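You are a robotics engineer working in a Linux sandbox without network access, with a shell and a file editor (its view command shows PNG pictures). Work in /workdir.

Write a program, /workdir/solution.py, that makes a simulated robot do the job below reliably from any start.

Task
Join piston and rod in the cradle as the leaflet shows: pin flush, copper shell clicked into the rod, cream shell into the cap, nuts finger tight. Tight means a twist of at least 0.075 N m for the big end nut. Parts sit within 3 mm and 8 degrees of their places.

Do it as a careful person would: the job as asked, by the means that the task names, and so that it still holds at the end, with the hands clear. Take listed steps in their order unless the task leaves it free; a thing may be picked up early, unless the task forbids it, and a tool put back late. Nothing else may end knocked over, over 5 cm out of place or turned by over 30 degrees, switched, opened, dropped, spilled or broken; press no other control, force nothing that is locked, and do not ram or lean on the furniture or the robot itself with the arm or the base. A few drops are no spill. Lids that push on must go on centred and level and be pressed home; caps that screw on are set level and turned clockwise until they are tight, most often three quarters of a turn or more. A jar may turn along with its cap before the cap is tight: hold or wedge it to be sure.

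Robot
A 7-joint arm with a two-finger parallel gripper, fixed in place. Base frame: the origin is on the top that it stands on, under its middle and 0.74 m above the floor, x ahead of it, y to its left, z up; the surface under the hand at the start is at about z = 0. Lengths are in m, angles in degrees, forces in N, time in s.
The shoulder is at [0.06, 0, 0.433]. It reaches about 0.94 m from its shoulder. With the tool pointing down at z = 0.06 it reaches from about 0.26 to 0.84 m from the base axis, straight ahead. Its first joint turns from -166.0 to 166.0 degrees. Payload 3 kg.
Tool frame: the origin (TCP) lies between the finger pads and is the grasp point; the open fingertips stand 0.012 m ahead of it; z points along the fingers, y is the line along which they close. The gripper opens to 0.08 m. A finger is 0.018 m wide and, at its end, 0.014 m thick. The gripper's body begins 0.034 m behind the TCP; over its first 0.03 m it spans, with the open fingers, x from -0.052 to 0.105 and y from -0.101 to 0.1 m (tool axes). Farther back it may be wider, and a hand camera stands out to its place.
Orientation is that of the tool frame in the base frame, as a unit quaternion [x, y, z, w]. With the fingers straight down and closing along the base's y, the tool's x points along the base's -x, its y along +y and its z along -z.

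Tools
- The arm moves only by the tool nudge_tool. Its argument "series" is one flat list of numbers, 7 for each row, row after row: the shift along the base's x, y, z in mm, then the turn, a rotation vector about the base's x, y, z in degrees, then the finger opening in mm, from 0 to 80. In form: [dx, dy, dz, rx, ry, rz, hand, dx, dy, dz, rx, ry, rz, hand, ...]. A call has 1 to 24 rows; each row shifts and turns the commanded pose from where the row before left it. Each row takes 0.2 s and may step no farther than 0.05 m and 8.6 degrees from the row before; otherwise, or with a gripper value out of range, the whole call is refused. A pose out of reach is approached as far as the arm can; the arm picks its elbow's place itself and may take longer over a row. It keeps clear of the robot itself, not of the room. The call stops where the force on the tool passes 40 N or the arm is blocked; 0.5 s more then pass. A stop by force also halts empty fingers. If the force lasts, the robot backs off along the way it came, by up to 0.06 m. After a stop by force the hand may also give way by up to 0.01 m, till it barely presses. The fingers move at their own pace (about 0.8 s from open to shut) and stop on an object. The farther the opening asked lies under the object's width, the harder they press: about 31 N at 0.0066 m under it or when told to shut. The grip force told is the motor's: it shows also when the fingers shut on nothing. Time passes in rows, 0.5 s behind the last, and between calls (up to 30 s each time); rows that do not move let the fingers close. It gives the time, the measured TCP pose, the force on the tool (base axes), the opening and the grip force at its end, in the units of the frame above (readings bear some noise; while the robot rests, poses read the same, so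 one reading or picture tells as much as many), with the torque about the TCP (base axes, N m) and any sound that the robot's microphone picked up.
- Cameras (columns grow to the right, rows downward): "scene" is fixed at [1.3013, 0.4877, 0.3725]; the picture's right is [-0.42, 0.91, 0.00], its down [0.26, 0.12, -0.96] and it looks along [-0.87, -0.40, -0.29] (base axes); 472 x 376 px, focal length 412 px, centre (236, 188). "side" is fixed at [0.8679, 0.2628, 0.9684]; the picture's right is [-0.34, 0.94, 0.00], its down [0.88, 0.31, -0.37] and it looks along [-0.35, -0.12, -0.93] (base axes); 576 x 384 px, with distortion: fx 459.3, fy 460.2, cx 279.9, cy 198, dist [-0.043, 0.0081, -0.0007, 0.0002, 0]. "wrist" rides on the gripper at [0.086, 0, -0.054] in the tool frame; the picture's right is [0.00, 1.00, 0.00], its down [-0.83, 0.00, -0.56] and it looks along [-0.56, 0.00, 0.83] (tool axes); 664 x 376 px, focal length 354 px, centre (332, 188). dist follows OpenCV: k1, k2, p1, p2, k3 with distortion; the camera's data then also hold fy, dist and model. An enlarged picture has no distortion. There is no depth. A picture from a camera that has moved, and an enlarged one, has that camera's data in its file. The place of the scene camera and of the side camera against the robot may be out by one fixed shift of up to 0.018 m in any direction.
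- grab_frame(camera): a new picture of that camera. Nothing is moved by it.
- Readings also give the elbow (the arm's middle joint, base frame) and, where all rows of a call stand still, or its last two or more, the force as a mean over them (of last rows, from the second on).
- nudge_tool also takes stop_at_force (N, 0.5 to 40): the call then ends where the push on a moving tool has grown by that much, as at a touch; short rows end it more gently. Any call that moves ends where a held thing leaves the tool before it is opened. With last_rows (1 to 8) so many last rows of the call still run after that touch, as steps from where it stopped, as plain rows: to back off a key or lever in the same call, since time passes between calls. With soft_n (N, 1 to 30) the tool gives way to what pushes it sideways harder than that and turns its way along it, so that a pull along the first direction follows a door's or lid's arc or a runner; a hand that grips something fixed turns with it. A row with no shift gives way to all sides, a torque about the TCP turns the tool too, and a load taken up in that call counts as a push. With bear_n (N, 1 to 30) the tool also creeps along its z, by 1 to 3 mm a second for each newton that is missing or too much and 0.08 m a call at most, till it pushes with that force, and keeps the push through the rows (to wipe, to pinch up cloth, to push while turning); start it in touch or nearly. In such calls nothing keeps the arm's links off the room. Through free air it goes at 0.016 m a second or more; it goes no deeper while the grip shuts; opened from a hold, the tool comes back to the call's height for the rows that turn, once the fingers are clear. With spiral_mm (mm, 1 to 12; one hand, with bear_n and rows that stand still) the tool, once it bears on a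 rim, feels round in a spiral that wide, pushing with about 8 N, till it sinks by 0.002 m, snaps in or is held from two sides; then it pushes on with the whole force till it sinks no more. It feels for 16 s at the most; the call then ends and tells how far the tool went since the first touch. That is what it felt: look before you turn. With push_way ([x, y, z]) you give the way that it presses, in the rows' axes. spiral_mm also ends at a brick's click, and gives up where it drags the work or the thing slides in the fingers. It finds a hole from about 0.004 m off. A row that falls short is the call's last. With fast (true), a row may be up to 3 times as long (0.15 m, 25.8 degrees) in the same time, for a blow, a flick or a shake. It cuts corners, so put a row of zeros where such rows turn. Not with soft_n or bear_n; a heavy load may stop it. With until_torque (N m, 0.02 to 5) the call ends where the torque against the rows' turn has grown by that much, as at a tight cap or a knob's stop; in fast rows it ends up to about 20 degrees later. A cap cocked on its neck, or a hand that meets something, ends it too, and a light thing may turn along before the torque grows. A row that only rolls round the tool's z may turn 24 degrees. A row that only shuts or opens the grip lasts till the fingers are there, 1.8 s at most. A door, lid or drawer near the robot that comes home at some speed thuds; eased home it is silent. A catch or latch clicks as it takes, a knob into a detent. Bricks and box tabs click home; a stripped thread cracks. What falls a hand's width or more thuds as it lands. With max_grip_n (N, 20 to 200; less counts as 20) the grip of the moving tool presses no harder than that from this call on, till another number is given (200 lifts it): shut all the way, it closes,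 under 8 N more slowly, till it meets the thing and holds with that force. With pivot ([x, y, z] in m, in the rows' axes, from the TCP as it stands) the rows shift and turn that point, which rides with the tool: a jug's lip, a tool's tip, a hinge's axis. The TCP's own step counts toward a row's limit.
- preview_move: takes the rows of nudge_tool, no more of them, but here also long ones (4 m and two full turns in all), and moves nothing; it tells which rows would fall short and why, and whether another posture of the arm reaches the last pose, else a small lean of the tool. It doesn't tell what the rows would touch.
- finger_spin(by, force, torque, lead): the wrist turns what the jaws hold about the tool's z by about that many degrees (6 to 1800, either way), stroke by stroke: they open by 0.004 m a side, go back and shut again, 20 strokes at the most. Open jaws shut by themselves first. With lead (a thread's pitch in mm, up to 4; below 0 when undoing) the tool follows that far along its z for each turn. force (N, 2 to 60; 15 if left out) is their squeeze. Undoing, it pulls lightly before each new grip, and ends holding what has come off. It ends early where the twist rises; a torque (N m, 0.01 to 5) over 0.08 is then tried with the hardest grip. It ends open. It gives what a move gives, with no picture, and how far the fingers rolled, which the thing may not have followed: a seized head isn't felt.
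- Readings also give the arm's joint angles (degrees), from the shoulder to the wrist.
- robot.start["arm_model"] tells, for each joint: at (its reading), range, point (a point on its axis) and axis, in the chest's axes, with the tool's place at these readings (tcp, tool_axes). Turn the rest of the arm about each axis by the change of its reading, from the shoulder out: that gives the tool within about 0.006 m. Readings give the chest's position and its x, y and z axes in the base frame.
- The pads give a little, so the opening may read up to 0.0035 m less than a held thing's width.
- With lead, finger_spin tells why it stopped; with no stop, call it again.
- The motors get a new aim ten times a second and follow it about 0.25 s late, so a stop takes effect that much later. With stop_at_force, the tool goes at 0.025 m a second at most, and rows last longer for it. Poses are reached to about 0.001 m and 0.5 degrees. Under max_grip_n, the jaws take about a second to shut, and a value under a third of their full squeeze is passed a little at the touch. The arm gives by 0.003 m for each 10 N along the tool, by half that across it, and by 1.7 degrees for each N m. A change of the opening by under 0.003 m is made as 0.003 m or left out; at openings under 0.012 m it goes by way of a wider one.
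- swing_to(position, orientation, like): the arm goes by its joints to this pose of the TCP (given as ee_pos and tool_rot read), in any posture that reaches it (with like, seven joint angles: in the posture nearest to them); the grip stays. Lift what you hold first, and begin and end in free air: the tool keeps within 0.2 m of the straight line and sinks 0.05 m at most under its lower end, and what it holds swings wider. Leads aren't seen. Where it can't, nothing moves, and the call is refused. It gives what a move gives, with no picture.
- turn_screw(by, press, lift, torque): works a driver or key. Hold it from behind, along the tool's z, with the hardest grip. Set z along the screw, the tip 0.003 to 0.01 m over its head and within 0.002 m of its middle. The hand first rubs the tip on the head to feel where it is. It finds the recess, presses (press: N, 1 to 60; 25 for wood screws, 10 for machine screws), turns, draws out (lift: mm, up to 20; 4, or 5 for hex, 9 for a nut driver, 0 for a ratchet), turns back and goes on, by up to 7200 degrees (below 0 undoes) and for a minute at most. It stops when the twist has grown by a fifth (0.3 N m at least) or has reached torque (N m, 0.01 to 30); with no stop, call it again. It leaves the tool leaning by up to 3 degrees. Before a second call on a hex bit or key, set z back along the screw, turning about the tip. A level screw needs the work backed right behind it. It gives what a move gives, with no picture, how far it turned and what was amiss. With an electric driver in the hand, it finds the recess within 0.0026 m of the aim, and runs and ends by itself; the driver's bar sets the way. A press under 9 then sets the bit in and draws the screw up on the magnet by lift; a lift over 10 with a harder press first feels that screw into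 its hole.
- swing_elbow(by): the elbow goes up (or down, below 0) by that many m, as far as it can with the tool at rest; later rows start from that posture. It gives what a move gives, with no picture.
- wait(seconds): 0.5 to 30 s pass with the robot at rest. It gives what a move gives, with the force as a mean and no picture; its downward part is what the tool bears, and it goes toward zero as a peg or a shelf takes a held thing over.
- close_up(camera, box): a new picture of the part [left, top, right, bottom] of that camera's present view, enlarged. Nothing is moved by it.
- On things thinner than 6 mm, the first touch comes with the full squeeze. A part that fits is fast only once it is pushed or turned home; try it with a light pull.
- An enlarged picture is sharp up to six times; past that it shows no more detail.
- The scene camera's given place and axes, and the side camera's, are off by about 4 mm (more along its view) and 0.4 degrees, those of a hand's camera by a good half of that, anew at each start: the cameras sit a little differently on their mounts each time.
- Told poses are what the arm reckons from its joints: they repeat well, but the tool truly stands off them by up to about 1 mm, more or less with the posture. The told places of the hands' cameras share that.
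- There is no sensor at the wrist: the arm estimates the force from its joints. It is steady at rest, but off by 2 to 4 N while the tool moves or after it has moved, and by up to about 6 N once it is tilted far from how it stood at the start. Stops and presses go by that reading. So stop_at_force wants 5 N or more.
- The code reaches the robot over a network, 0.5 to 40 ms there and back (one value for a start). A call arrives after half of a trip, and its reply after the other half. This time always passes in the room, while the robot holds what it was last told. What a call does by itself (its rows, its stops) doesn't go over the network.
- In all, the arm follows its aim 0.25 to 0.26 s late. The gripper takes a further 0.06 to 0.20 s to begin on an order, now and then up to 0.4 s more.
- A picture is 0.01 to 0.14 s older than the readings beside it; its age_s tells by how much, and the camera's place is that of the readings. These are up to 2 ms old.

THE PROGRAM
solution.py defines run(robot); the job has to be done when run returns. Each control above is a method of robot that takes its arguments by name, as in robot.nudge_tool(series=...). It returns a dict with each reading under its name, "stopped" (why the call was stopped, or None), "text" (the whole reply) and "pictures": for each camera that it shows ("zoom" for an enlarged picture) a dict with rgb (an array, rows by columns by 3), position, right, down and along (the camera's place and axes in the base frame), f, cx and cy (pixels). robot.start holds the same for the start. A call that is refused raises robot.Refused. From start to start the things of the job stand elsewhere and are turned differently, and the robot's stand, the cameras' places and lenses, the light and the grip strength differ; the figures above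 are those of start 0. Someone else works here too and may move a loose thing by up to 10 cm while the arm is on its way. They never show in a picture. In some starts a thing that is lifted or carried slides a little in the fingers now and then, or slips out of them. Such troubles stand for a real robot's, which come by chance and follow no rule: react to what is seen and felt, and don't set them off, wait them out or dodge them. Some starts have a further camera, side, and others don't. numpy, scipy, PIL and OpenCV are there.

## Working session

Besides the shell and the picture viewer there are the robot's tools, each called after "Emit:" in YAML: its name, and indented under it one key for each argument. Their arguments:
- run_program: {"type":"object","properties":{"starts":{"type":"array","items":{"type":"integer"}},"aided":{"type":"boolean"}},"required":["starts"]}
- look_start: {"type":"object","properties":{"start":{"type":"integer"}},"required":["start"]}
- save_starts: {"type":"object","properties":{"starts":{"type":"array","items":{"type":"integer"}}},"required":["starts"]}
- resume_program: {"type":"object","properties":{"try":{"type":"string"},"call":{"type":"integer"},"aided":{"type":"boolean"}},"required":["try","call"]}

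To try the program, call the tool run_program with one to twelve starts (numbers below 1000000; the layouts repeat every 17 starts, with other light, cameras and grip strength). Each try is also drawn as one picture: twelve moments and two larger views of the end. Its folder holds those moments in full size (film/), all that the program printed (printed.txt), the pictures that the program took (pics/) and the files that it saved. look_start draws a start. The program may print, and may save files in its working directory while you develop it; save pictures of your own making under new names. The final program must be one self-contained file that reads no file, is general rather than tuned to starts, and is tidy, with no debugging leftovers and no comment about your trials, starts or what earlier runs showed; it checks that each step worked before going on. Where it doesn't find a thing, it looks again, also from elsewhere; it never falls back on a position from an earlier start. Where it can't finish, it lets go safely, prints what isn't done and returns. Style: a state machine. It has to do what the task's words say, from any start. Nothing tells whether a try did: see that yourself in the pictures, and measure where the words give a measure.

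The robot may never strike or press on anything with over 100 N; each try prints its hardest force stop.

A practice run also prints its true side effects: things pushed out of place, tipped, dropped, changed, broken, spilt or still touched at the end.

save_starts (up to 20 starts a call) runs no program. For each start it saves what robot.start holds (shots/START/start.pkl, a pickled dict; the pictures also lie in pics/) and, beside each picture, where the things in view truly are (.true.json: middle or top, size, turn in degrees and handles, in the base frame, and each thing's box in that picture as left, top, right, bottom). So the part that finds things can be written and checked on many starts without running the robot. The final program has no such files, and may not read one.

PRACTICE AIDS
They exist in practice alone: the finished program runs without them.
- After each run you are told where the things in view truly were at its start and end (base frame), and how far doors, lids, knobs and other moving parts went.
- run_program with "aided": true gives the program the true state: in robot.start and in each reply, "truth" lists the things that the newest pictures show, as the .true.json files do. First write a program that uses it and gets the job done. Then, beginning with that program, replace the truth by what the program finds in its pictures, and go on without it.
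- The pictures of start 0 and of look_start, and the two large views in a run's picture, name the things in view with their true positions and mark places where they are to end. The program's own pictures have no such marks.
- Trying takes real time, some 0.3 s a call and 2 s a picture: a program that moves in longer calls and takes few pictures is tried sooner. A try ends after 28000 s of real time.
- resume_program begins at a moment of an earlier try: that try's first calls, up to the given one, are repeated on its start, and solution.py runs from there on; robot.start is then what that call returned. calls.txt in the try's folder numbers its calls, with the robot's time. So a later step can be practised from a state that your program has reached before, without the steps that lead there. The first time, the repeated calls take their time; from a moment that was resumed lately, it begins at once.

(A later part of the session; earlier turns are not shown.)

```bash
cd /workdir && cat src/a_geometry.py src/b_models.py
```

```text
"""Join a piston and its connecting rod in the cradle, as the leaflet shows.

The parts are found and measured by fitting their outlines to pictures of the hand camera.
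A state machine then fetches, fits and checks them one after the other.
Poses are 4 x 4 matrices in m; the dimensions of the parts and of the hand are written in mm.
"""
from collections import Counter
from contextlib import suppress
from dataclasses import dataclass
from itertools import product

import cv2
import numpy as np
from scipy.spatial import ConvexHull
from scipy.spatial.transform import Rotation

MM = 1e-3
EX, EY, EZ = np.eye(3)


# ---------------------------------------------------------------------------------- geometry

def pose(p=(0, 0, 0), R=np.eye(3)):
    T = np.eye(4)
    T[:3, :3], T[:3, 3] = R, p
    return T


def shift(x=0.0, y=0.0, z=0.0):
    """A shift given in mm."""
    return pose(np.array([x, y, z]) * MM)


def turn(x=0.0, y=0.0, z=0.0):
    """A turn given as a rotation vector in degrees."""
    return pose(R=Rotation.from_rotvec([x, y, z], degrees=True).as_matrix())


def twist(v):
    """The pose of a small shift (m) and turn (rad)."""
    return pose(v[:3], Rotation.from_rotvec(v[3:]).as_matrix())


def inverse(T):
    return pose(-T[:3, :3].T @ T[:3, 3], T[:3, :3].T)


def apply(T, X):
    return np.asarray(X) @ T[:3, :3].T + T[:3, 3]


def moved(T, by):
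    return pose(T[:3, 3] + by, T[:3, :3])


def unit(v):
    return v / np.linalg.norm(v, axis=-1, keepdims=True)


def angle(a, b):
    return np.degrees(np.arccos(np.clip(unit(a) @ unit(b), -1, 1)))


def apart(A, B):
    """How far two poses differ, in mm and in degrees."""
    rotation = Rotation.from_matrix(A[:3, :3].T @ B[:3, :3])
    return np.linalg.norm(A[:3, 3] - B[:3, 3]) / MM, np.degrees(rotation.magnitude())


def aligning(a, b):
    """The smallest turn that takes the direction a to b."""
    return pose(R=Rotation.align_vectors([b], [a])[0].as_matrix())


class Boxes:
    """Oriented boxes that stand in for things in collision tests."""

    def __init__(self, spans=()):
        spans = np.reshape(spans, (-1, 3, 2)) * MM
        self.half = (spans[..., 1] - spans[..., 0]) / 2
        self.frames = np.reshape([pose(c) for c in spans.mean(2)], (-1, 4, 4))

    @classmethod
    def of(cls, frames, half):
        boxes = cls()
        boxes.frames, boxes.half = frames, half
        return boxes

    def at(self, T):
        return Boxes.of(T @ self.frames, self.half)

    def grown(self, by):
        return Boxes.of(self.frames, self.half + by * MM)

    def __add__(self, other):
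        return Boxes.of(np.concatenate([self.frames, other.frames]), np.concatenate([self.half, other.half]))

    def gap(self, poses, other):
        """For each pose of these boxes, how far (mm, at least) they stay from all the other boxes."""
        return self.gaps(poses, other).min(1, initial=1000)

    def gaps(self, poses, other):
        """For each pose of these boxes, how far they stay from each of the other boxes."""
        frames = np.reshape(poses, (-1, 1, 4, 4)) @ self.frames
        back = other.frames[:, :3, :3].transpose(0, 2, 1)
        R = back @ frames[:, :, None, :3, :3]
        t = (back @ (frames[:, :, None, :3, 3] - other.frames[:, :3, 3])[..., None])[..., 0]
        a, b = np.broadcast_to(self.half[:, None], t.shape), np.broadcast_to(other.half, t.shape)
        gaps = (np.abs(t) - b - (np.abs(R) @ a[..., None])[..., 0]).max(-1)
        near = gaps < 0.04
        R, t, a, b = R[near], t[near], a[near], b[near]
        own = R.transpose(0, 2, 1)
        axes = np.concatenate([own] + [np.cross(own, e) for e in np.eye(3)], 1)
        length = np.linalg.norm(axes, axis=2)
        reach = np.abs(axes @ R) @ a[..., None] + np.abs(axes) @ b[..., None]
        along = (np.abs(axes @ t[..., None]) - reach)[..., 0] / np.maximum(length, 1e-3)
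        gaps[near] = np.maximum(gaps[near], np.where(length > 1e-3, along, -1).max(1))
        return gaps.min(1, initial=1.0) / MM

    def block(self, eye, points):
        """Which of the points a box hides from the eye."""
        axes = self.frames[:, :3, :3]
        origin = ((eye - self.frames[:, None, :3, 3]) @ axes)
        way = (points - eye) @ axes + 1e-12
        low, high = (-self.half[:, None] - origin) / way, (self.half[:, None] - origin) / way
        enter, leave = np.minimum(low, high).max(2), np.maximum(low, high).min(2)
        return ((enter < leave) & (enter < 1) & (leave > 0)).any(0)


def loft(rings, hollow=False):
    """A solid through rings of points; a hollow one leads from the last ring back to the first."""
    rings = np.asarray(rings, float)
    k, n = rings.shape[:2]
    faces = [[i * n + j, i * n + (j + 1) % n, (i + 1) % k * n + (j + 1) % n, (i + 1) % k * n + j]
             for i in range(k if hollow else k - 1) for j in range(n)]
    if not hollow:
        faces += [list(range(n))[::-1], list(range((k - 1) * n, k * n))]
    return rings.reshape(-1, 3) * MM, faces


def prism(outline, z0, z1):
    return loft([[(x, y, z) for x, y in outline] for z in (z0, z1)])


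def block(x0, x1, y0, y1, z0, z1):
    return prism([(x0, y0), (x1, y0), (x1, y1), (x0, y1)], z0, z1)


def lathe(profile, hollow=False, n=32):
    a = np.arange(n) * 2 * np.pi / n
    return loft([np.c_[r * np.cos(a), r * np.sin(a), np.full(n, z)] for r, z in profile], hollow)


def tube(r0, r1, z0, z1, n=32):
    return lathe([(r0, z0), (r1, z0), (r1, z1), (r0, z1)], True, n)


def arc(r0, r1, z0, z1, start, end, n=17):
    section = [(r0, z0), (r1, z0), (r1, z1), (r0, z1)]
    return loft([[(r * np.cos(a), r * np.sin(a), z) for r, z in section]
                 for a in np.radians(np.linspace(start, end, n))])


def rounded_square(half, radius):
    corners = enumerate([(1, 1), (-1, 1), (-1, -1), (1, -1)])
    return [(sx * (half - radius) + radius * np.cos(a), sy * (half - radius) + radius * np.sin(a))
            for q, (sx, sy) in corners for a in np.linspace(q, q + 1, 4) * np.pi / 2]


def put(T, solid):
    return apply(T, solid[0]), solid[1]


def twice(*solids):
    """The solids and their copies, turned half round about z."""
    return [put(turn(z=a), solid) for solid in solids for a in (0, 180)]


class Shape:
    """A thing made of solids, with the outline that it shows to a camera."""

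    def __init__(self, solids):
        self.solids = solids
        triangles, edges, normals, first = [], [], [], 0
        for corners, faces in solids:
            areas = np.array([np.cross(corners[f], corners[np.roll(f, -1)]).sum(0) for f in faces])
            outward = int(np.sign(sum(n @ corners[f[0]] for n, f in zip(areas, faces))))
            sides = {}
            for normal, face in zip(outward * unit(areas), faces):
                face = [first + i for i in face]
                triangles += [[face[0], *face[i:i + 2]][::outward] for i in range(1, len(face) - 1)]
                for ends in zip(face, face[1:] + face[:1]):
                    sides.setdefault(tuple(sorted(ends)), []).append(normal)
            edges += sides
            normals += sides.values()
            first += len(corners)
        self.corners = np.vstack([corners for corners, _ in solids])
        self.triangles, self.edges = self.corners[np.array(triangles)], self.corners[np.array(edges)]
        self.normals = np.array(normals)
        self.sharp = (self.normals[:, 0] * self.normals[:, 1]).sum(1) < 0.8
        self.boxes = Boxes([np.c_[corners.min(0), corners.max(0)] / MM for corners, _ in solids])
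        self.hull = self.corners[ConvexHull(self.corners).vertices]
        self.middle = (self.corners.min(0) + self.corners.max(0)) / 2
        self.radius = np.linalg.norm(self.corners - self.middle, axis=1).max()
        self.girth = self.lines(self.middle + 0.2)[2].sum()
        self.sketches = {}

    def joined(self, other, T):
        return Shape(self.solids + [put(T, solid) for solid in other.solids])

    def hides(self, eye, points):
        """Which of the points lie behind or inside this shape, seen from the eye."""
        a, b, c = (self.triangles - eye).transpose(1, 0, 2)
        normal = np.cross(b - a, c - a)
        height = (normal * a).sum(1)
        a, b, c, normal, height = (v[height < 0].astype(np.float32) for v in (a, b, c, normal, height))
        rays = (points - eye - 0.3 * MM * unit(points - eye)).astype(np.float32)
        hit = rays @ normal.T < height
        for p, q in ((a, b), (b, c), (c, a)):
            hit &= rays @ np.cross(p, q).T <= 0
        return hit.any(1)

    def lines(self, eye, creases=True):
        """The ends of the rims and creases that face the eye, and their lengths as it sees them."""
        front = np.einsum('eij,ej->ei', self.normals, eye - self.edges[:, 0]) > 0
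        shown = (front[:, 0] != front[:, 1]) | (creases & self.sharp & front.any(1))
        start, end = self.edges[shown].transpose(1, 0, 2)
        return start, end, np.linalg.norm(np.cross(end - start, unit(start - eye)), axis=1) + 1e-9

    def outline(self, eye, count, creases=True):
        """Evenly spaced points, about count in all, on the lines that the eye sees, and the lines' directions there."""
        start, end, lengths = self.lines(eye, creases)
        total = np.cumsum(lengths)
        marks = np.arange(0, total[-1], (self.girth if creases else total[-1]) / count)
        k = np.searchsorted(total, marks).clip(0, len(total) - 1)
        points = end[k] + ((total[k] - marks) / lengths[k])[:, None] * (start[k] - end[k])
        seen = ~self.hides(eye, points)
        return points[seen], unit(end - start)[k[seen]]

    def sketch(self, eye):
        """A coarse outline, shared by nearby places of the eye."""
        key = tuple(np.round(unit(eye - self.middle) * 7))
        if key not in self.sketches:
            self.sketches[key] = self.outline(self.middle + unit(np.array(key)) * 0.25, 200)
        return self.sketches[key]


# ------------------------------------------------------------------------------------ models
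# The cradle's frame has its origin on the table under the cup, x along the board and y toward
# the post. A part's frame has x along its bore and z upward, as the part sits in the cradle.

BORE = turn(*[120 / np.sqrt(3)] * 3)            # lays a solid of revolution along x
BOARD_TOP, PLATE_TOP, CUP_FLOOR = 12.0, 24.0, 45.8
PIN_HEIGHT, ROD_LENGTH, STUD_Y, STUD_TOP = 25.6, 104.8, 29.5, 134.2
CAP_HEIGHT, CAP_BACK, NUT_HEIGHT, PITCH, PIN_LENGTH = 19.6, 29.3, 13.4, 1.25, 54.0
ROD_LEAN = 7.0
PISTON_SEAT = shift(z=CUP_FLOOR)
ROD_SEAT = shift(z=CUP_FLOOR + PIN_HEIGHT) @ turn(x=-ROD_LEAN)

CRADLE = Shape([
    loft([[(x, y, z) for x, y in rounded_square(half, 7)] for half, z in [(80, 12), (80, 23.2), (79, 24.2)]]),
    block(-55, 55, -75, -60.8, 24.2, 24.3),
    lathe([(37.8, 45), (37.8, 53.9), (32.9, 53.9), (32, 52), (32, CUP_FLOOR)]),
    block(-11.8, 11.8, 56, 73.6, 24.2, 160.3),
    put(ROD_SEAT, block(-16.9, 16.9, 37.3, 48.3, 83.3, 99)),
    *[put(ROD_SEAT, prism([(s * 10.5, 37.3), (s * 10.5, 31), (s * 12.5, 28.6), (s * 15, 28.6), (s * 16.9, 31),
                           (s * 16.9, 37.3)], 83.3, 99)) for s in (1, -1)]])
PISTON = Shape([
    lathe([(30.8, 0.5), (30.8, 11.6)]),
    *twice(arc(27.9, 31, 11.6, 47.1, 46, 134, 11),
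           put(shift(z=PIN_HEIGHT) @ BORE, tube(8.2, 12.45, 11.3, 26.3)),
           block(18, 20.9, 11, 22, 11.6, 35.6), block(18, 20.9, -22, -11, 11.6, 35.6))])
ROD = Shape([
    put(BORE, tube(8.7, 12.3, -9.85, 9.85)),
    put(BORE, prism([(-8.5, 9), (8.5, 9), (14.45, 81), (-14.45, 81)], -6.5, 6.5)),
    put(shift(z=ROD_LENGTH) @ BORE, arc(21.65, 27.6, -10, 10, 180, 360)),
    *twice(block(-10, 10, 21.8, 36.5, 87.3, ROD_LENGTH),
           put(shift(y=STUD_Y), lathe([(3.7, ROD_LENGTH), (3.7, STUD_TOP - 1), (2.7, STUD_TOP)], n=16)))])
PIN = Shape([put(BORE, tube(4.3, 7.9, -26.8, 26.8))])
SHELL = Shape([put(BORE, arc(19.5, 21.5, -9.82, 9.82, 180, 360))])
CAP_SECTIONS = [(37.4, 0, CAP_HEIGHT), (21.65, 0, CAP_HEIGHT), (21.2, 4.4, CAP_HEIGHT), (19.4, 9.6, CAP_HEIGHT),
                (17.2, 13.1, 21.6), (14.7, 15.9, 23.4), (11.95, 18.05, 24.9), (11.9, 18.1, 29.3), (8.1, 20.1, 29.3),
                (4.1, 21.3, 29.3)]              # y, and the lowest and highest z there
CAP = Shape([
    loft([[(-10, y, low), (10, y, low), (10, y, high), (-10, y, high)]
          for y, low, high in [*CAP_SECTIONS, (0, 21.65, 29.3), *np.array(CAP_SECTIONS[::-1]) * [-1, 1, 1]]]),
    *twice(loft([[(4.6 * np.cos(a), max(STUD_Y + 4.6 * np.sin(a), inner), z) for a in np.arange(16) * np.pi / 8]
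                 for inner, z in [(27.6, 0), (0, CAP_HEIGHT)]]))])
NUT = Shape([lathe([(7.5, -5.7), (7.5, 5.7)], n=6), tube(4.3, 6.3, -NUT_HEIGHT / 2, NUT_HEIGHT / 2, 24)])

# The furniture of the job in the cradle's frame. The leaflet is allowed any place behind the board.
LEVEL = Boxes([[-1000, 1000, -1000, 1000, -100, 0]])
TABLE = Boxes([[-600, 600, -235, 420, -100, 0]])
BOARD = Boxes([[-310, 310, -170, 130, 0, BOARD_TOP]])
RAILS = Boxes([[-310, -296, -160, 120, 12, 25], [296, 310, -160, 120, 12, 25]])
CHOCKS = Boxes([[215, 245, -4, 3, 12, 17], [215, 245, 17, 24, 12, 17]])
FIXTURE = (Boxes([[-80, 80, -80, 80, 12, 24.5], [-12, 12, 56, 74, 24, 161]])
           + sum((Boxes([[-38, 38, -16, 16, 24, 54]]).at(turn(z=a)) for a in (0, 45, 90, 135)), Boxes())
           + Boxes([[-17, 17, 37.3, 49, 83, 100], [-17, -10.5, 28, 38, 83, 100],
                    [10.5, 17, 28, 38, 83, 100]]).at(ROD_SEAT))
BOLTS = Boxes([[x - 7, x + 7, y - 7, y + 7, 24, 30] for x in (-69, 69) for y in (-69, 69)])
LINES = Boxes([[-55, 55, -75, -61, 24, 27], [-310, 310, -170, -169, 0, 14], [-310, 310, 129, 130, 0, 14]])
CLUTTER = Boxes([[-500, 500, -250, 150, 0, 90]])       # where parts that are not yet found may stand
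LEAFLET = Boxes([[-330, 330, 0, 330, -150, 0]]).at(shift(y=152) @ turn(x=54))

# The robot's stand and column in the base frame, and the hand in the tool's frame.
STAND = Boxes([[-210, 152, -132, 217, 68, 102], [-80, 130, -70, 70, 100, 520], [-200, -120, 150, 230, 100, 1200]])
HAND = Boxes([[-21, 21, -103, 103, -65, -34], [-32, 32, -104, 104, -112, -65], [-54, -30, -17, 17, -83, -42],
              [72, 108, -20, 20, -86, -48], [28, 80, -10, 10, -104, -74]])
WRIST = sum((Boxes([[-47, 47, -33, 33, -290, -110]]).at(turn(z=a)) for a in (0, 90)),
            Boxes([[-42, 42, -95, 108, -152, -110]]))
MOUNT = shift(85.7, 0, -54.8) @ turn(y=-34.24) @ turn(z=90)


def fingers(opening):
    """The boxes of both fingers at an opening in mm."""
    parts = [(6, 14.2, 8, 12), (8.9, 14.2, -5.5, 9.5), (10.5, 19, -14, -5.5), (10.5, 25, -34, -14)]
    finger = Boxes([[-half, half, opening / 2, opening / 2 + thick, z0, z1] for half, thick, z0, z1 in parts])
    return finger + finger.at(turn(z=180))


def fingertips(opening):
    """The shape of both fingertips, which tells where the camera sits on its mount."""
    side = [(8.8, -5.5), (8.8, 8.6), (7.9, 10.5), (6, 11.8), (-6, 11.8), (-7.9, 10.5), (-8.8, 8.6), (-8.8, -5.5)]
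    return Shape(twice(*[loft([[(x, opening / 2 + y, z) for x, z in side] for y in ends])
                         for ends in [(0, 9.3), (9.3, 14.2)]]))
```

```bash
cd /workdir && cat src/c_vision.py
```

```text
# ------------------------------------------------------------------------------------ vision

CHANCE = 0.35       # the share of any outline that falls on edges in a busy picture


class View:
    """A picture with its camera's pose and the edges that it shows."""
    BINS = 12

    def __init__(self, picture, correction=np.eye(4)):
        axes = np.c_[picture['right'], picture['down'], picture['along']]
        self.told = pose(picture['position'], Rotation.from_matrix(axes).as_matrix())
        self.pose = self.nominal = self.told @ correction
        self.f, self.centre = picture['f'], np.array([picture['cx'], picture['cy']]) - 0.5
        self.rgb = np.asarray(picture['rgb'])
        self.size = np.array(self.rgb.shape[1::-1])
        self.tone = cv2.GaussianBlur(np.log(self.rgb.astype(np.float32) + 20), (0, 0), 1.0)
        self.hand = Boxes()
        dx, dy = (cv2.Sobel(self.tone, cv2.CV_32F, *order) / 8 for order in ((1, 0), (0, 1)))
        channel = np.argmax(dx ** 2 + dy ** 2, 2)[..., None]
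        dx, dy = (np.take_along_axis(d, channel, 2)[..., 0] for d in (dx, dy))
        self.noise = max(float(np.median(np.hypot(dx, dy))), 0.003)
        self.edges = cv2.Canny(np.int16(dx * 1e4), np.int16(dy * 1e4), self.noise * 2.5e4,
                               self.noise * 4.5e4, L2gradient=True) > 0
        self.facing, self.strength = np.arctan2(dy, dx)[self.edges], np.hypot(dx, dy)[self.edges] / self.noise
        self.distance = np.ones((self.BINS, *self.edges.shape), np.uint8)       # to edges, in quarter pixels
        for k, layer in enumerate(self.distance):
            layer[self.edges] = np.abs(np.sin(self.facing - k * np.pi / self.BINS)) > 0.3
            layer[:] = np.minimum(4 * cv2.distanceTransform(layer, cv2.DIST_L2, 3), 255)

    @property
    def eye(self):
        return self.pose[:3, 3]

    def project(self, points):
        local = (points - self.eye) @ self.pose[:3, :3]
        return self.centre + self.f * local[..., :2] / np.maximum(local[..., 2:], 1e-3)

    def on_plane(self, pixels, height):
        """Where the rays of some pixels meet a level plane."""
        flat = (np.asarray(pixels) - self.centre) / self.f
        rays = np.concatenate([flat, np.ones_like(flat[..., :1])], -1) @ self.pose[:3, :3].T
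        return self.eye + rays * (height - self.eye[2]) / np.minimum(rays[..., 2:], -1e-3)

    def scale(self, point):
        """Pixels for each mm at a point."""
        return self.f * MM / max((point - self.eye) @ self.pose[:3, 2], 0.02)

    def inside(self, pixels):
        return ((pixels > 3) & (pixels < self.size - 4)).all(-1)

    def trace(self, points, directions):
        """The pixels of points on edges, and the edges' normals in the picture."""
        pixels = self.project(points)
        along = self.project(points + 1e-4 * directions) - pixels
        return pixels, unit(along[:, ::-1] * [1, -1] + 1e-12)

    def bins(self, normals):
        return np.round(np.arctan2(normals[:, 1], normals[:, 0]) * self.BINS / np.pi).astype(int) % self.BINS

    def visible(self, shape, T, others=(), count=500, creases=True):
        """The outline of a shape, in its own frame, as far as nothing hides it in this view."""
        points, directions = shape.outline(apply(inverse(T), self.eye), count, creases)
        world = apply(T, points)
        seen = self.inside(self.project(world)) & ~self.hand.at(self.pose).block(self.eye, world)
        for other, place in others:
            back = inverse(place)
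            seen &= ~other.hides(apply(back, self.eye), apply(back, world))
        return points[seen], directions[seen]

    def search(self, pixels, normals, reach):
        """How far along its normal the likeliest edge lies from each pixel, and how clear it is."""
        steps = np.arange(-int(2 * reach) - 3, int(2 * reach) + 4)
        profile = 0
        for aside in (-1.5, 0, 1.5):
            start = pixels + aside * normals[:, ::-1] * [1, -1]
            at = (start[:, None] + steps[:, None] * normals[:, None]).astype(np.float32)
            profile = profile + cv2.remap(self.tone, at, None, cv2.INTER_LINEAR, None, cv2.BORDER_REPLICATE) / 3
        slope = np.abs(profile[:, 2:] - profile[:, :-2]).max(2) / 2
        before, here, after = slope[:, :-2], slope[:, 1:-1], slope[:, 2:]
        clarity = np.clip((here / self.noise - 2) / 6, 0, 1) * ((here > before) & (here >= after))
        offset = steps[2:-2] + 0.5 * (before - after) / np.minimum(before - 2 * here + after, -1e-9)
        likely = np.sqrt(clarity) * here ** 0.25 * np.exp(-0.5 * (steps[2:-2] / reach) ** 2)
        best = np.arange(len(pixels)), likely.argmax(1)
        return np.where(clarity[best] > 0, offset[best], 0), clarity[best]


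def stitch(upper, lower):
    """Two pictures, one above the other and at the same exposure."""
    gain = np.median((upper[-1] + 1.0) / (lower[0] + 1.0), axis=0)
    return np.vstack([upper / np.sqrt(gain), lower * np.sqrt(gain)])


def hits(shape, T, views, others=()):
    """For each visible point of a shape's outline, whether it lies on an edge of the pictures."""
    found = []
    for view in views:
        points, directions = view.visible(shape, T, others)
        pixels, normals = view.trace(apply(T, points), directions @ T[:3, :3].T)
        x, y = np.round(pixels).astype(int).T
        slack = max(1.5, 0.35 * view.scale(apply(T, shape.middle)))
        found += list(view.distance[view.bins(normals), y, x] <= 4 * slack)
    return np.array(found)


def agreement(shape, T, views, others=()):
    """The share of a shape's visible outline that the pictures bear out."""
    found = hits(shape, T, views, others)
    return found.sum() / max(len(found), 60 * len(views))


def evidence(shape, T, views, others=()):
    """How much more of a shape's outline the pictures bear out than chance would."""
    return (hits(shape, T, views, others) - CHANCE).sum()


def edge_equations(view, T, outline, reach):
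    """Weighted equations for the twist of a pose that brings an outline onto a picture's edges."""
    points, directions = outline
    world = apply(T, points)
    pixels, normals = view.trace(world, directions @ T[:3, :3].T)
    scale = view.scale(world.mean(0))
    reach = max(reach * scale, 1.5)
    offset, clarity = view.search(pixels, normals, reach)
    local = (world - view.eye) @ view.pose[:3, :3]
    pull = np.c_[normals, -(normals * local[:, :2]).sum(1) / local[:, 2]] * view.f / local[:, 2:]
    pull = pull @ view.pose[:3, :3].T
    weight = np.sqrt(clarity) / (1 + (offset / (0.6 * reach)) ** 2) / (1.0 + 0.3 * scale + 0.3 * reach)
    return world, pull * weight[:, None], offset * weight


def twist_rows(T, world, pull):
    """How a twist of the frame T moves points along their pull."""
    pull, arm = pull @ T[:3, :3], (world - T[:3, 3]) @ T[:3, :3]
    return np.c_[pull, np.cross(arm, pull)]


def spread(mm, degrees):
    """Standard deviations of a twist."""
    return np.r_[np.broadcast_to(mm, 3) * MM, np.radians(np.broadcast_to(degrees, 3))]


def refine(shape, T, views, doubt, reaches, others=(), anchors=(), sway=0.4, about=None):
    """Fit the pose of a shape to pictures, from a guess with the given doubt about a frame of the shape.

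    Each view may stand off its pose by about sway mm; anchors, things with known poses, tell how.
    Returns the pose; the views' poses are corrected in place.
    """
    deviation = np.r_[doubt, np.full(3 * len(views), sway * MM + 1e-9)]
    about = pose(shape.middle) if about is None else about
    state, guess = np.zeros(len(deviation)), T
    for view in views:
        view.pose = view.nominal
    for reach in reaches:
        things = [(shape, T), *anchors]
        outlines = [[view.visible(*thing, [*others, *things[:k], *things[k + 1:]], creases=reach < 0.8)
                     for k, thing in enumerate(things)] for view in views]
        for _ in range(2):
            normal, right = np.diag(deviation ** -2), -state / deviation ** 2
            for i, view in enumerate(views):
                for k, outline in enumerate(outlines[i]):
                    if len(outline[0]) < 8:
                        continue
                    place = things[k][1] if k else T
                    world, pull, offset = edge_equations(view, place, outline, min(reach, 1.0) if k else reach)
                    rows = np.zeros((len(pull), len(state)))
                    rows[:, 6 + 3 * i:9 + 3 * i] = -pull
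                    if k == 0:
                        rows[:, :6] = twist_rows(T @ about, world, pull)
                    normal, right = normal + rows.T @ rows, right + rows.T @ offset
            state = state + np.linalg.solve(normal, right)
            T = guess @ about @ twist(state[:6]) @ inverse(about)
            for i, view in enumerate(views):
                view.pose = moved(view.nominal, state[6 + 3 * i:9 + 3 * i])
    return T


def match(shape, guesses, view, radius, slack, level=True):
    """Slide each guessed pose over the picture by up to radius mm, on its level or across the view.

    Returns the poses, the best first.
    """
    scale = view.scale(apply(guesses[0], shape.middle))
    slack = max(slack * scale, 1.5)
    stride, span = max(int(slack), 1), int(radius * scale)
    steps = np.arange(-(span // stride), span // stride + 1) * stride
    pad = span + 1
    table = np.uint8(255 * np.exp(-0.5 * (np.arange(256) / 4 / slack) ** 2))
    merit = np.pad([cv2.LUT(layer, table) for layer in view.distance], [(0, 0), (pad, pad), (pad, pad)])
    slides = (steps[:, None] * merit.shape[2] + steps).ravel()
    results = []
    for T in guesses:
        eye = apply(inverse(T), view.eye)
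        points, directions = shape.sketch(eye) if len(guesses) > 80 else view.visible(shape, T, count=300)
        pixels, normals = view.trace(apply(T, points), directions @ T[:3, :3].T)
        seen = view.inside(pixels)
        x, y = np.round(pixels[seen]).astype(int).T + pad
        cells = np.ravel_multi_index((view.bins(normals[seen]), y, x), merit.shape)
        scores = merit.ravel()[cells[:, None] + slides].sum(0) / 255 - CHANCE * seen.sum()
        slide = steps[list(divmod(scores.argmax(), len(steps)))][::-1]
        middle = apply(T, shape.middle)
        if level:
            found = view.on_plane(view.project(middle) + slide, middle[2])
        else:
            found = middle + view.pose[:3, :2] @ slide * MM / view.scale(middle)
        results.append((scores.max(), moved(T, found - middle)))
    return [T for _, T in sorted(results, key=lambda result: -result[0])]


def calibrate(cradle, views, finger_view, tips):
    """Fit the camera's error on its mount and the cradle's pose to pictures of the cradle and the fingertips."""
    finger_view.pose = finger_view.told = MOUNT
    finger_view.hand = Boxes()
    sights = [(finger_view, tips, np.eye(4))] + [(view, CRADLE, cradle) for view in views]
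    slides = [T[:3, 3] - match(shape, [T], view, 14, 1.0, level=False)[0][:3, 3] for view, shape, T in sights]
    state = np.r_[np.zeros(12), np.ravel(slides)]
    deviation = np.r_[spread(3, 0.25), spread([20, 20, 1], [0.03, 0.03, 5]),
                      np.repeat([0.02] + [0.5] * len(views), 3) * MM]
    for reach in (1.5, 1.5, 1.5, 1, 1, 1, 0.7, 0.5, 0.3, 0.3):
        correction, place = twist(state[:6]), cradle @ twist(state[6:12])
        normal, right = np.diag(deviation ** -2), -state / deviation ** 2
        for i, (view, shape, T) in enumerate(sights):
            own, T = slice(12 + 3 * i, 15 + 3 * i), place if i else T
            view.pose = moved(view.told @ correction, state[own])
            world, pull, offset = edge_equations(view, T, view.visible(shape, T, (), 900, reach < 0.8), reach)
            rows = np.zeros((len(pull), len(state)))
            rows[:, :6], rows[:, own] = -twist_rows(view.pose, world, pull), -pull
            if i:
                rows[:, 6:12] = twist_rows(T, world, pull)
            normal, right = normal + rows.T @ rows, right + rows.T @ offset
        state = state + np.linalg.solve(normal, right)
    return twist(state[:6]), cradle @ twist(state[6:12])


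def peaks(field, width, count):
    """The pixels and heights of the highest peaks of a field."""
    rows, columns = np.nonzero((field > 0) & (field == cv2.dilate(field, np.ones((int(width) | 1,) * 2, np.uint8))))
    best = np.argsort(-field[rows, columns])[:count]
    return np.c_[columns, rows][best], field[rows, columns][best]


def green_spots(view, count=3):
    """The places at the height of the cradle's plate that are greenest against their surroundings."""
    green = view.tone[..., 1] - view.tone[..., 0]
    width = 50 * view.scale(view.on_plane(view.centre, 0))
    contrast = cv2.GaussianBlur(green, (0, 0), width) - cv2.GaussianBlur(green, (0, 0), 2 * width)
    return view.on_plane(peaks(contrast, 31, count)[0], PLATE_TOP * MM) * [1, 1, 0]


def busy_spots(view, chosen, radius, count):
    """The pixels round which the chosen edges of a picture run in most directions, and how busy it is there."""
    width, cell = 0.55 * radius / MM * view.scale(view.on_plane(view.centre, 0)), 4
    rows, columns = np.array(np.nonzero(view.edges)) // cell
    weights = chosen * np.clip(view.strength / 15, 0, 1)
    sums = np.zeros((*(view.size[::-1] // cell + 1), 3))
    np.add.at(sums, (rows, columns), weights[:, None] * np.cos(np.outer(view.facing, [0, 2, 2]) - [0, 0, np.pi / 2]))
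    sums = cv2.GaussianBlur(sums, (0, 0), width / cell, borderType=cv2.BORDER_CONSTANT)
    pixels, heights = peaks(sums[..., 0] - 0.75 * np.hypot(sums[..., 1], sums[..., 2]), 2 * width / cell, count)
    return (pixels + 0.5) * cell, heights * width / cell ** 2


def redness(view, T):
    """How much redder than blue a shell looks."""
    points = [(x, 20.5 * np.cos(a), -20.5 * np.sin(a)) for x in (-6, 0, 6) for a in np.linspace(0.2, np.pi - 0.2, 15)]
    x, y = np.clip(view.project(apply(T, np.array(points) * MM)), 0, view.size - 1).astype(int).T
    return np.median(view.tone[y, x, 0] - view.tone[y, x, 2])


def wobbles(shape):
    """Small turns about a shape's middle."""
    return np.array([pose(shape.middle) @ turn(*a) @ pose(-shape.middle) for a in product((-7, -3.5, 0, 3.5, 7), repeat=3)])


def attitudes(shape, ups=None):
    """Poses about a shape's middle, turned all round each of some upward directions; by default, all that differ."""
    step = np.clip(0.22 / shape.radius, 3, 15)
    if ups is None:
        step, height = max(step, 10), np.linspace(-0.995, 0.995, 240)
        around = np.arange(len(height)) * np.pi * (3 - np.sqrt(5))
        ups = np.c_[np.sqrt(1 - height ** 2)[:, None] * np.c_[np.cos(around), np.sin(around)], height]
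        ups = ups[ups[:, 1] > 0]
    yaws = [turn(z=a) for a in np.arange(0, 360, step)]
    return np.concatenate([yaws @ (aligning(up, EZ) @ pose(-shape.middle)) for up in ups])
```

```bash
cd /workdir && cat src/d_arm.py src/e_bench.py
```

```text
# --------------------------------------------------------------------------------------- arm

class Setback(Exception):
    """A step did not work out and has to be looked at again."""


class Unreachable(Setback):
    """The arm has no clear way to a pose."""


class Lost(Setback):
    """A part is not where it was thought to be."""

    def __init__(self, part, how):
        super().__init__(f'the {part.name} {how}')
        self.part = part


class Kinematics:
    """The arm's geometry, for choosing postures before it moves."""
    READY = np.radians([0, 10, 0, 125, 0, 55, -45])

    def __init__(self, start):
        model, chest = start['arm_model'], np.array(start['chest position'])
        self.rest, self.limits = np.radians(model['at']), np.radians(model['range'])
        self.points, self.axes = np.array(model['point']) + chest, unit(np.array(model['axis']))
        self.tool = pose(np.array(model['tcp']) + chest,
                         Rotation.from_matrix(np.transpose(model['tool_axes'])).as_matrix())
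        self.limits = self.limits + np.radians([3, -3])
        self.limits[1, 0] = np.radians(-60)
        self.limits[2] = np.radians([-75, 75])
        self.limits[3, 0] = np.radians(30)
        elbow, wrist = self.points[3], self.points[5]
        along = unit(wrist - elbow)
        across = unit(self.axes[5] - along * (along @ self.axes[5]))
        forearm = pose(wrist, np.c_[np.cross(across, along), across, along])
        self.forearm = Boxes([[-55, 55, -60, 125, -200, 50], [-65, 65, -65, 65, -400, -200]]).at(forearm)

    def chain(self, q):
        """The motion of each link away from the rest posture, for an array of postures."""
        links, T = [], np.eye(4)
        for angles, axis, point in zip((q - self.rest).T, self.axes, self.points):
            K = np.cross(np.eye(3), axis)
            joint = np.tile(np.eye(4), (len(q), 1, 1))
            joint[:, :3, :3] += np.sin(angles)[:, None, None] * K + (1 - np.cos(angles))[:, None, None] * K @ K
            joint[:, :3, 3] = point - joint[:, :3, :3] @ point
            T = T @ joint
            links.append(T)
        return np.stack(links, 1)

    def tools(self, q):
        return self.chain(np.asarray(q))[:, -1] @ self.tool

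    def strain(self, q):
        """How awkward postures are: near a limit, with the elbow aside or the wrist straight."""
        room = np.degrees(np.minimum(q - self.limits[:, 0], self.limits[:, 1] - q))
        return (2 * np.exp(-room / [10, 10, 10, 5, 10, 10, 12]).sum(1) + 0.5 * q[:, 2] ** 2 + 0.05 * q[:, 4] ** 2
                + np.exp(-(q[:, 5] + np.radians(10)).clip(0) / 0.3))

    def solve(self, targets, q, ease=0.15):
        """Postures that reach the targets, starting from q, and which of them do."""
        targets, q = np.reshape(targets, (-1, 4, 4)), np.array(q, float).reshape(-1, 7)
        for round_ in range(45):
            links = self.chain(q)
            tool = links[:, -1] @ self.tool
            spin = Rotation.from_matrix(targets[:, :3, :3] @ tool[:, :3, :3].transpose(0, 2, 1)).as_rotvec()
            error = np.c_[targets[:, :3, 3] - tool[:, :3, 3], 0.3 * spin]
            axes = (links[..., :3, :3] @ self.axes[..., None])[..., 0]
            points = (links[..., :3, :3] @ self.points[..., None])[..., 0] + links[..., :3, 3]
            J = np.concatenate([np.cross(axes, tool[:, None, :3, 3] - points), 0.3 * axes], 2)
            relief = np.zeros_like(q)
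            if round_ < 35:
                base = self.strain(q)
                relief = ease * np.transpose([(base - self.strain(q + 1e-3 * e)) / 1e-3 for e in np.eye(7)])
                relief = relief.clip(-0.2, 0.2)
            rest = error - (relief[:, None] @ J)[:, 0]
            step = relief + (J @ np.linalg.solve(J.transpose(0, 2, 1) @ J + 3e-4 * np.eye(6), rest[..., None]))[..., 0]
            q = np.clip(q + step / np.maximum(np.abs(step).max(1, keepdims=True) / 0.4, 1), *self.limits.T)
        return q, np.linalg.norm(error, axis=1) < 1 * MM

    def postures(self, targets, obstacles):
        """The least awkward clear posture for each target, and its strain (infinite if there is none)."""
        targets = np.reshape(targets, (-1, 4, 4))
        wrists = np.radians([(0, -150), (0, 30), (90, -120), (-90, -120), (90, 0), (-90, 60)])
        seeds = np.tile(self.READY, (len(targets), len(wrists), 1))
        seeds[..., 0] = np.arctan2(targets[:, 1, 3], targets[:, 0, 3] - self.points[0, 0])[:, None]
        seeds[..., [4, 6]] = wrists
        q, reached = self.solve(np.repeat(targets, len(wrists), 0), seeds)
        reached[reached] = self.clear(q[reached], obstacles, 10)
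        strain = np.where(reached, self.strain(q), np.inf).reshape(len(targets), -1)
        best = np.arange(len(targets)), strain.argmin(1)
        return q.reshape(seeds.shape)[best], strain[best]

    def clear(self, q, obstacles, margin=0):
        """Whether the forearm keeps off the obstacles and the hand off the forearm."""
        if not len(q):
            return np.zeros(0, bool)
        links = self.chain(q)
        hand = np.linalg.inv(links[:, 4]) @ links[:, 6] @ self.tool
        return (self.forearm.gap(links[:, 4], obstacles) > margin) & (HAND.gap(hand, self.forearm) > margin)


class Arm:
    """The robot's moves and pictures, in poses."""

    def __init__(self, robot):
        self.robot = robot
        self.kinematics = Kinematics(robot.start)
        self.lens = robot.start['pictures']['wrist']
        self.correction = np.eye(4)
        self.grip = 80.0
        self.sounds = ''
        self.read(robot.start)
        self.aim = self.pose

    def read(self, reply):
        self.reply = reply
        self.pose = pose(reply['ee_pos'], Rotation.from_quat(reply['tool_rot']).as_matrix())
        self.q = np.radians(reply['joint angles'])
        self.opening = reply['opening'] / MM
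        self.force = np.array(reply['force'])
        self.sounds += ''.join(line for line in reply['text'].splitlines() if line.startswith('heard'))
        return reply

    def call(self, name, **arguments):
        try:
            return self.read(getattr(self.robot, name)(**arguments))
        except self.robot.Refused as refusal:
            raise Unreachable(f'{name} was refused: {refusal}')

    def go(self, *targets, step=20, slack=6, **options):
        """Move straight through the targets, by step mm a row; returns whether nothing stopped the arm."""
        rows, corners = [], [self.aim, *targets]
        for last, target in zip(corners, targets):
            way = (target[:3, 3] - last[:3, 3]) / MM
            spin = Rotation.from_matrix(target[:3, :3] @ last[:3, :3].T).as_rotvec(degrees=True)
            count = int(max(np.linalg.norm(way) / step, np.linalg.norm(spin) / 6)) + 1
            rows += [[*way / count, *spin / count, self.grip]] * count
        for first in range(0, len(rows), 24):
            self.call('nudge_tool', series=np.ravel(rows[first:first + 24]).tolist(), **options)
            if self.reply['stopped']:
                break
        arrived = not self.reply['stopped'] and apart(self.pose, targets[-1])[0] < slack
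        self.aim = targets[-1] if arrived else self.pose
        if len(targets) == 1 and 'line' in (self.reply['stopped'] or ''):
            along = unit(way + 1e-9)
            self.aim = moved(corners[0], along * (along @ (self.pose - corners[0])[:3, 3]))
        return arrived

    def glide(self, *targets, **options):
        """Move straight through what should be free air."""
        arrived = self.go(*targets, **options)
        if not self.reply['stopped'] and apart(self.pose, targets[-1])[0] > 0.9:
            self.aim = self.pose
            arrived = self.go(targets[-1], **options)
        if not arrived:
            raise Setback(f'the arm was held up: {self.reply["stopped"]}')

    def press(self, target, force):
        """Touch what lies on the way to a target and push it straight on, until it snaps or bears the force."""
        along, unloaded = unit((target - self.aim)[:3, 3]), self.force
        self.sounds = ''
        self.go(target, step=2, stop_at_force=5)
        for _ in range(16):
            load = self.force - unloaded
            print('press', (self.pose - target)[:3, 3] / MM, load, self.sounds)
            if self.sounds or -load @ along > force:
                break
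            aside = load - along * (load @ along)
            if not self.go(moved(self.aim, (2 * along + 0.15 * aside) * MM), slack=30):
                break

    def set_grip(self, opening, **options):
        self.grip = float(np.clip(opening, 0, 80))
        self.call('nudge_tool', series=[0, 0, 0, 0, 0, 0, self.grip], **options)

    def swing(self, target, q):
        self.call('swing_to', position=target[:3, 3].tolist(), like=np.degrees(q).tolist(),
                  orientation=Rotation.from_matrix(target[:3, :3]).as_quat().tolist())
        arrived = not self.reply['stopped'] and apart(self.pose, target)[0] < 6
        self.aim = target if arrived else self.pose
        if not arrived:
            raise Setback(f'the arm was held up: {self.reply["stopped"]}')

    def route(self, goal, obstacles, load):
        """The postures along the lowest clear way to a goal posture: up, across and down."""
        arm = self.kinematics
        body = HAND + WRIST + fingers(self.opening) + load
        ends = arm.tools([self.q, goal])
        end_gaps = body.gaps(ends, obstacles)
        slopes = np.where(end_gaps < -5, 0.6, 0.1)
        for margin, backward, height in product((25, 10, 4), (0, 0.05), (0, 0.1, 0.15, 0.2, 0.25, 0.3, 0.36, 0.43)):
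            lifted = [T @ pose([0, 0, -backward]) for T in ends]
            lifted = [moved(T, EZ * max(height - T[2, 3], 0)) for T in lifted]
            vias, reached = arm.solve(lifted, [self.q, goal], ease=0.03 if height else 0)
            stops = [self.q]
            for q in [*vias[reached], goal]:
                bend = np.abs((q - stops[-1]) * [1, 1, 1, 1, 0.7, 0.7, 0.3]).max()
                stops += list(np.linspace(stops[-1], q, int(np.ceil(bend / 0.8 - 0.02)) + 1)[1:])
            way = np.vstack([goal] + [np.linspace(a, b, int(np.abs(b - a).max() / 0.04) + 2)
                                      for a, b in zip(stops, stops[1:])])
            tools = arm.tools(way)
            travelled = np.linalg.norm(tools[:, None, :3, 3] - ends[:, :3, 3], axis=2) / MM
            needed = np.minimum(end_gaps - 1 + slopes * travelled[..., None], margin).min(1)
            if (body.gaps(tools, obstacles) > needed).all() and arm.clear(way[travelled.min(1) > 15], obstacles).all():
                return stops[1:-1]
        raise Unreachable('there is no clear way for the arm')

    def travel(self, target, goal, obstacles, load=Boxes()):
        """Take the tool, and the load that it holds, to a pose and posture without touching anything."""
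        for q in self.route(goal, obstacles, load):
            self.swing(self.kinematics.tools([q])[0], q)
        self.swing(target, goal)

    def travel_to_best(self, targets, costs, obstacles):
        """Go to the cheapest of some poses that the arm can reach."""
        targets, costs = np.array(targets), np.array(costs, float)
        costs[(HAND + WRIST + fingers(self.opening)).gap(targets, obstacles) < 12] = np.inf
        short = np.argsort(costs)[:min(np.isfinite(costs).sum(), 200)]
        if len(short):
            q, strain = self.kinematics.postures(targets[short], obstacles)
            total = costs[short] + strain + 0.25 * np.abs((q - self.q) * [1, 1, 1, 1, 1, 1, 0.5]).sum(1)
            for k in np.argsort(total)[:min(np.isfinite(total).sum(), 3)]:
                with suppress(Unreachable):
                    return self.travel(targets[short[k]], q[k], obstacles)
        raise Unreachable('the arm cannot get to a place to look from')

    @property
    def mount(self):
        return MOUNT @ self.correction

    def enlarged(self, box):
        return self.robot.close_up(camera='wrist', box=[int(edge) for edge in box])['pictures']['zoom']

    def view(self, picture):
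        view = View(picture, self.correction)
        view.tool = self.pose
        view.hand = fingers(self.opening).grown(0.4).at(inverse(self.mount))
        return view

    def picture(self, middle=None, radius=0.0):
        """A view of the hand camera, enlarged on a sphere if one is given."""
        lens, size = self.lens, np.array(self.lens['rgb'].shape[1::-1])
        if middle is not None:
            local = apply(inverse(self.pose @ self.mount), middle)
            half = size / 2 * max(2 * lens['f'] * radius / max(local[2], 0.02) / size[1], 1 / 6)
            if half[0] < 0.45 * size[0]:
                centre = [lens['cx'], lens['cy']] + lens['f'] * local[:2] / max(local[2], 0.02)
                centre = np.clip(centre, half, size - half)
                return self.view(self.enlarged(np.round(np.r_[centre - half, centre + half])))
        return self.view(self.robot.grab_frame(camera='wrist')['pictures']['wrist'])

    def mosaic(self):
        """The camera's whole view, put together from its four enlarged quarters."""
        height, width = np.array(self.lens['rgb'].shape[:2]) // 2
        tiles = [[self.enlarged([x, y, x + width, y + height]) for x in (0, width)] for y in (0, height)]
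        halves = [stitch(*[np.swapaxes(tile['rgb'], 0, 1) for tile in row]).swapaxes(0, 1) for row in tiles]
        return self.view({**tiles[0][0], 'rgb': stitch(*halves)})

    def camera_at(self, target, distance, heading, dip):
        """The tool's pose that points the camera at a target, along a heading and downward by dip degrees."""
        camera = pose(target) @ turn(z=heading) @ turn(y=90 + dip) @ turn(z=90) @ shift(z=-distance)
        return camera @ inverse(self.mount)


# ------------------------------------------------------------------------------------- bench

@dataclass(eq=False)
class Grasp:
    tool: np.ndarray        # the tool's pose in the part's frame
    width: float            # mm between the pads
    cost: float

    @property
    def opening(self):
        return min(self.width + 10, 80)


def fan(centre, width, depths, cost=0.0, angles=range(0, 360, 4)):
    """Grasps that close along the y of a frame in a part, from all round and with the camera on either side.

    The tool stays back from the frame's origin by one of the depths; the first ones are the best.
    """
    return [Grasp(centre @ turn(y=180 + a) @ shift(z=-back) @ turn(z=roll), width, cost + 0.4 * rank)
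            for a in angles for rank, back in enumerate(depths) for roll in (0, 180)]


ALONG_BORE = turn(z=90)
UPRIGHT, UPSIDE_DOWN, ON_FACE, ON_FLANK = np.eye(4), turn(y=180), turn(y=90), turn(x=90)
HALF_TURNS = [np.eye(4), turn(z=180)]


@dataclass(eq=False)
class Part:
    name: str
    shape: Shape
    rests: list             # the ways that it can lie, beginning with the one that it is fitted from
    twins: list             # turns that leave it looking the same
    grasps: list            # grasps by which it can be fitted
    other_grasps: list      # grasps that only serve to lay it down differently
    pose: np.ndarray = None
    fitted: bool = False

    @property
    def middle(self):
        return apply(self.pose, self.shape.middle)


def shell(name):
    return Part(name, SHELL, [UPRIGHT, ON_FACE, UPSIDE_DOWN], HALF_TURNS,
                fan(shift(z=-21.5) @ ALONG_BORE, 19.6, [13.2], angles=[0]),
                [grasp for a in range(-60, 61, 15) for grasp in
                 fan(turn(x=a) @ shift(z=-21.5) @ ALONG_BORE, 19.6, [5, 9, 12], 0.5, range(-40, 41, 20))]
                + fan(shift(z=-2), 43, [0, 4, 7]))


def nut(name):
    flats = [turn(z=a) for a in range(0, 180, 60)]
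    return Part(name, NUT, [UPRIGHT, ON_FLANK], [turn(y=a) @ turn(z=b) for a in (0, 180) for b in range(0, 360, 60)],
                [grasp for T in flats for grasp in fan(T, 13, [13.5], angles=[0, 180])],
                [grasp for T in flats for grasp in fan(T, 13, [6, 9]) + fan(T @ ALONG_BORE, 15, [6, 9], 0.5)])


class Bench:
    """What is known about the cradle and the parts."""

    def __init__(self):
        self.fixture = Part('cradle', CRADLE, [], [], [], [])
        self.piston = Part('piston', PISTON, [UPRIGHT, ON_FLANK, UPSIDE_DOWN], HALF_TURNS,
                           fan(shift(z=PIN_HEIGHT) @ ALONG_BORE, 54, [3, 6]), fan(shift(z=32), 62, [0, 5], 0.5))
        self.rod = Part('rod', ROD, [ON_FACE, turn(x=103)], HALF_TURNS,
                        fan(shift(z=60), 25.8, [5]), fan(shift(z=65) @ ALONG_BORE, 13, [0, 5], 0.5))
        self.pin = Part('pin', PIN, [UPRIGHT, ON_FACE], [turn(z=a) @ turn(x=b) for a in (0, 180) for b in (0, -10, 10)],
                        [grasp for end in (-24, 24) for grasp in fan(shift(x=end), 16, [6], angles=range(-44, 45, 4))],
                        fan(shift(), 16, [6, 12, 20]))
        self.copper, self.cream = shell('copper shell'), shell('cream shell')
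        self.cap = Part('cap', CAP, [UPSIDE_DOWN, ON_FACE, UPRIGHT], HALF_TURNS,
                        fan(shift(z=9.8), 74.8, [5, 7]), fan(shift(z=22) @ ALONG_BORE, 20, [3, 7], 0.5))
        self.nuts = [nut('first nut'), nut('second nut')]
        self.parts = [self.piston, self.rod, self.cap, self.pin, self.copper, self.cream, *self.nuts]   # large first

    @property
    def cradle(self):
        return self.fixture.pose

    def known(self, *without):
        return [part for part in self.parts if part.pose is not None and part not in without]

    def missing(self):
        return [part for part in self.parts if part.pose is None and not part.fitted]

    def supports(self):
        return (TABLE + BOARD).at(self.cradle)

    def things(self, *without):
        """The boxes of all that is known to stand on the table and the board."""
        furniture = STAND + (RAILS + FIXTURE + BOLTS + LEAFLET).at(self.cradle)
        return sum((part.shape.boxes.at(part.pose) for part in self.known(*without)), furniture)

    def obstacles(self, *without):
        """All that the arm has to keep off, with the room that missing parts might take."""
        return self.supports() + self.things(*without) + (CLUTTER if self.missing() else CHOCKS).at(self.cradle)

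    def scenery(self, *without):
        """The shapes that may hide a part from the camera."""
        return [(part.shape, part.pose) for part in [self.fixture, *self.known()] if part not in without]

    def ground(self, points):
        """The height of the table, the board or the cradle's plate under some points."""
        x, y, _ = np.moveaxis(apply(inverse(self.cradle), points) / MM, -1, 0)
        height = np.select([(abs(x) < 80) & (abs(y) < 80), (abs(x) < 310) & (abs(y + 20) < 150)], [PLATE_TOP, BOARD_TOP])
        return self.cradle[2, 3] + height * MM

    def rested(self, shape, T):
        """One or more poses, raised or lowered until the shape touches what is under it."""
        corners = shape.hull @ np.swapaxes(T[..., :3, :3], -1, -2) + T[..., None, :3, 3]
        T = T.copy()
        T[..., 2, 3] += (self.ground(corners) - corners[..., 2]).max(-1)
        return T

    def lying(self, part, spot, anyhow=False):
        """The poses in which a part may lie at a spot: in one of its rests or, if asked for, tilted as well."""
        ups = None if anyhow else [rest[2, :3] for rest in part.rests]
        return self.rested(part.shape, pose(spot) @ attitudes(part.shape, ups))

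    def free_spots(self, part, count=6):
        """Roomy places on the board within easy reach, each with its cost."""
        spots = np.array([self.cradle @ shift(x, y, BOARD_TOP) for x in range(-260, 261, 20) for y in range(-130, 71, 20)])
        things, size = self.things(part), part.shape.radius / MM
        low, high = (Boxes([[-1, 1, -1, 1, z, z + 50]]).gap(spots, things) for z in (1, 100))
        reach = np.hypot(spots[:, 0, 3] - 0.06, spots[:, 1, 3])
        costs = (4 * np.exp((size - low) / 20) + 6 * np.exp(-high / 80) + ((reach - 0.48) / 0.15) ** 2
                 + 2 * np.linalg.norm(spots[:, :3, 3] - part.middle, axis=1) + np.where(low > size + 3, 0, np.inf))
        chosen = []
        while len(chosen) < count and np.isfinite(costs.min()):
            chosen.append((costs.min(), spots[costs.argmin(), :3, 3]))
            costs[np.linalg.norm(spots[:, :3, 3] - chosen[-1][1], axis=1) < 0.07] = np.inf
        return chosen

    def settled(self, part):
        """The part's pose without what a picture cannot tell: a round part's roll and a flat one's slight tilt."""
        T, up = part.pose, part.pose[2, :3]
        if part.shape is PIN:
            return T @ turn(x=np.degrees(np.arctan2(-up[1], up[2])))
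        if part.shape is SHELL and abs(up[0]) < 0.1:
            rests = [unit(up * [0, 1, 1])]
        else:
            rests = [(rest @ twin)[2, :3] for rest in part.rests for twin in part.twins]
        nearest = min(rests, key=lambda rest: angle(rest, up))
        if angle(nearest, up) > 3:
            return T
        about = pose(part.shape.middle)
        return T @ about @ aligning(nearest, up) @ inverse(about)
```

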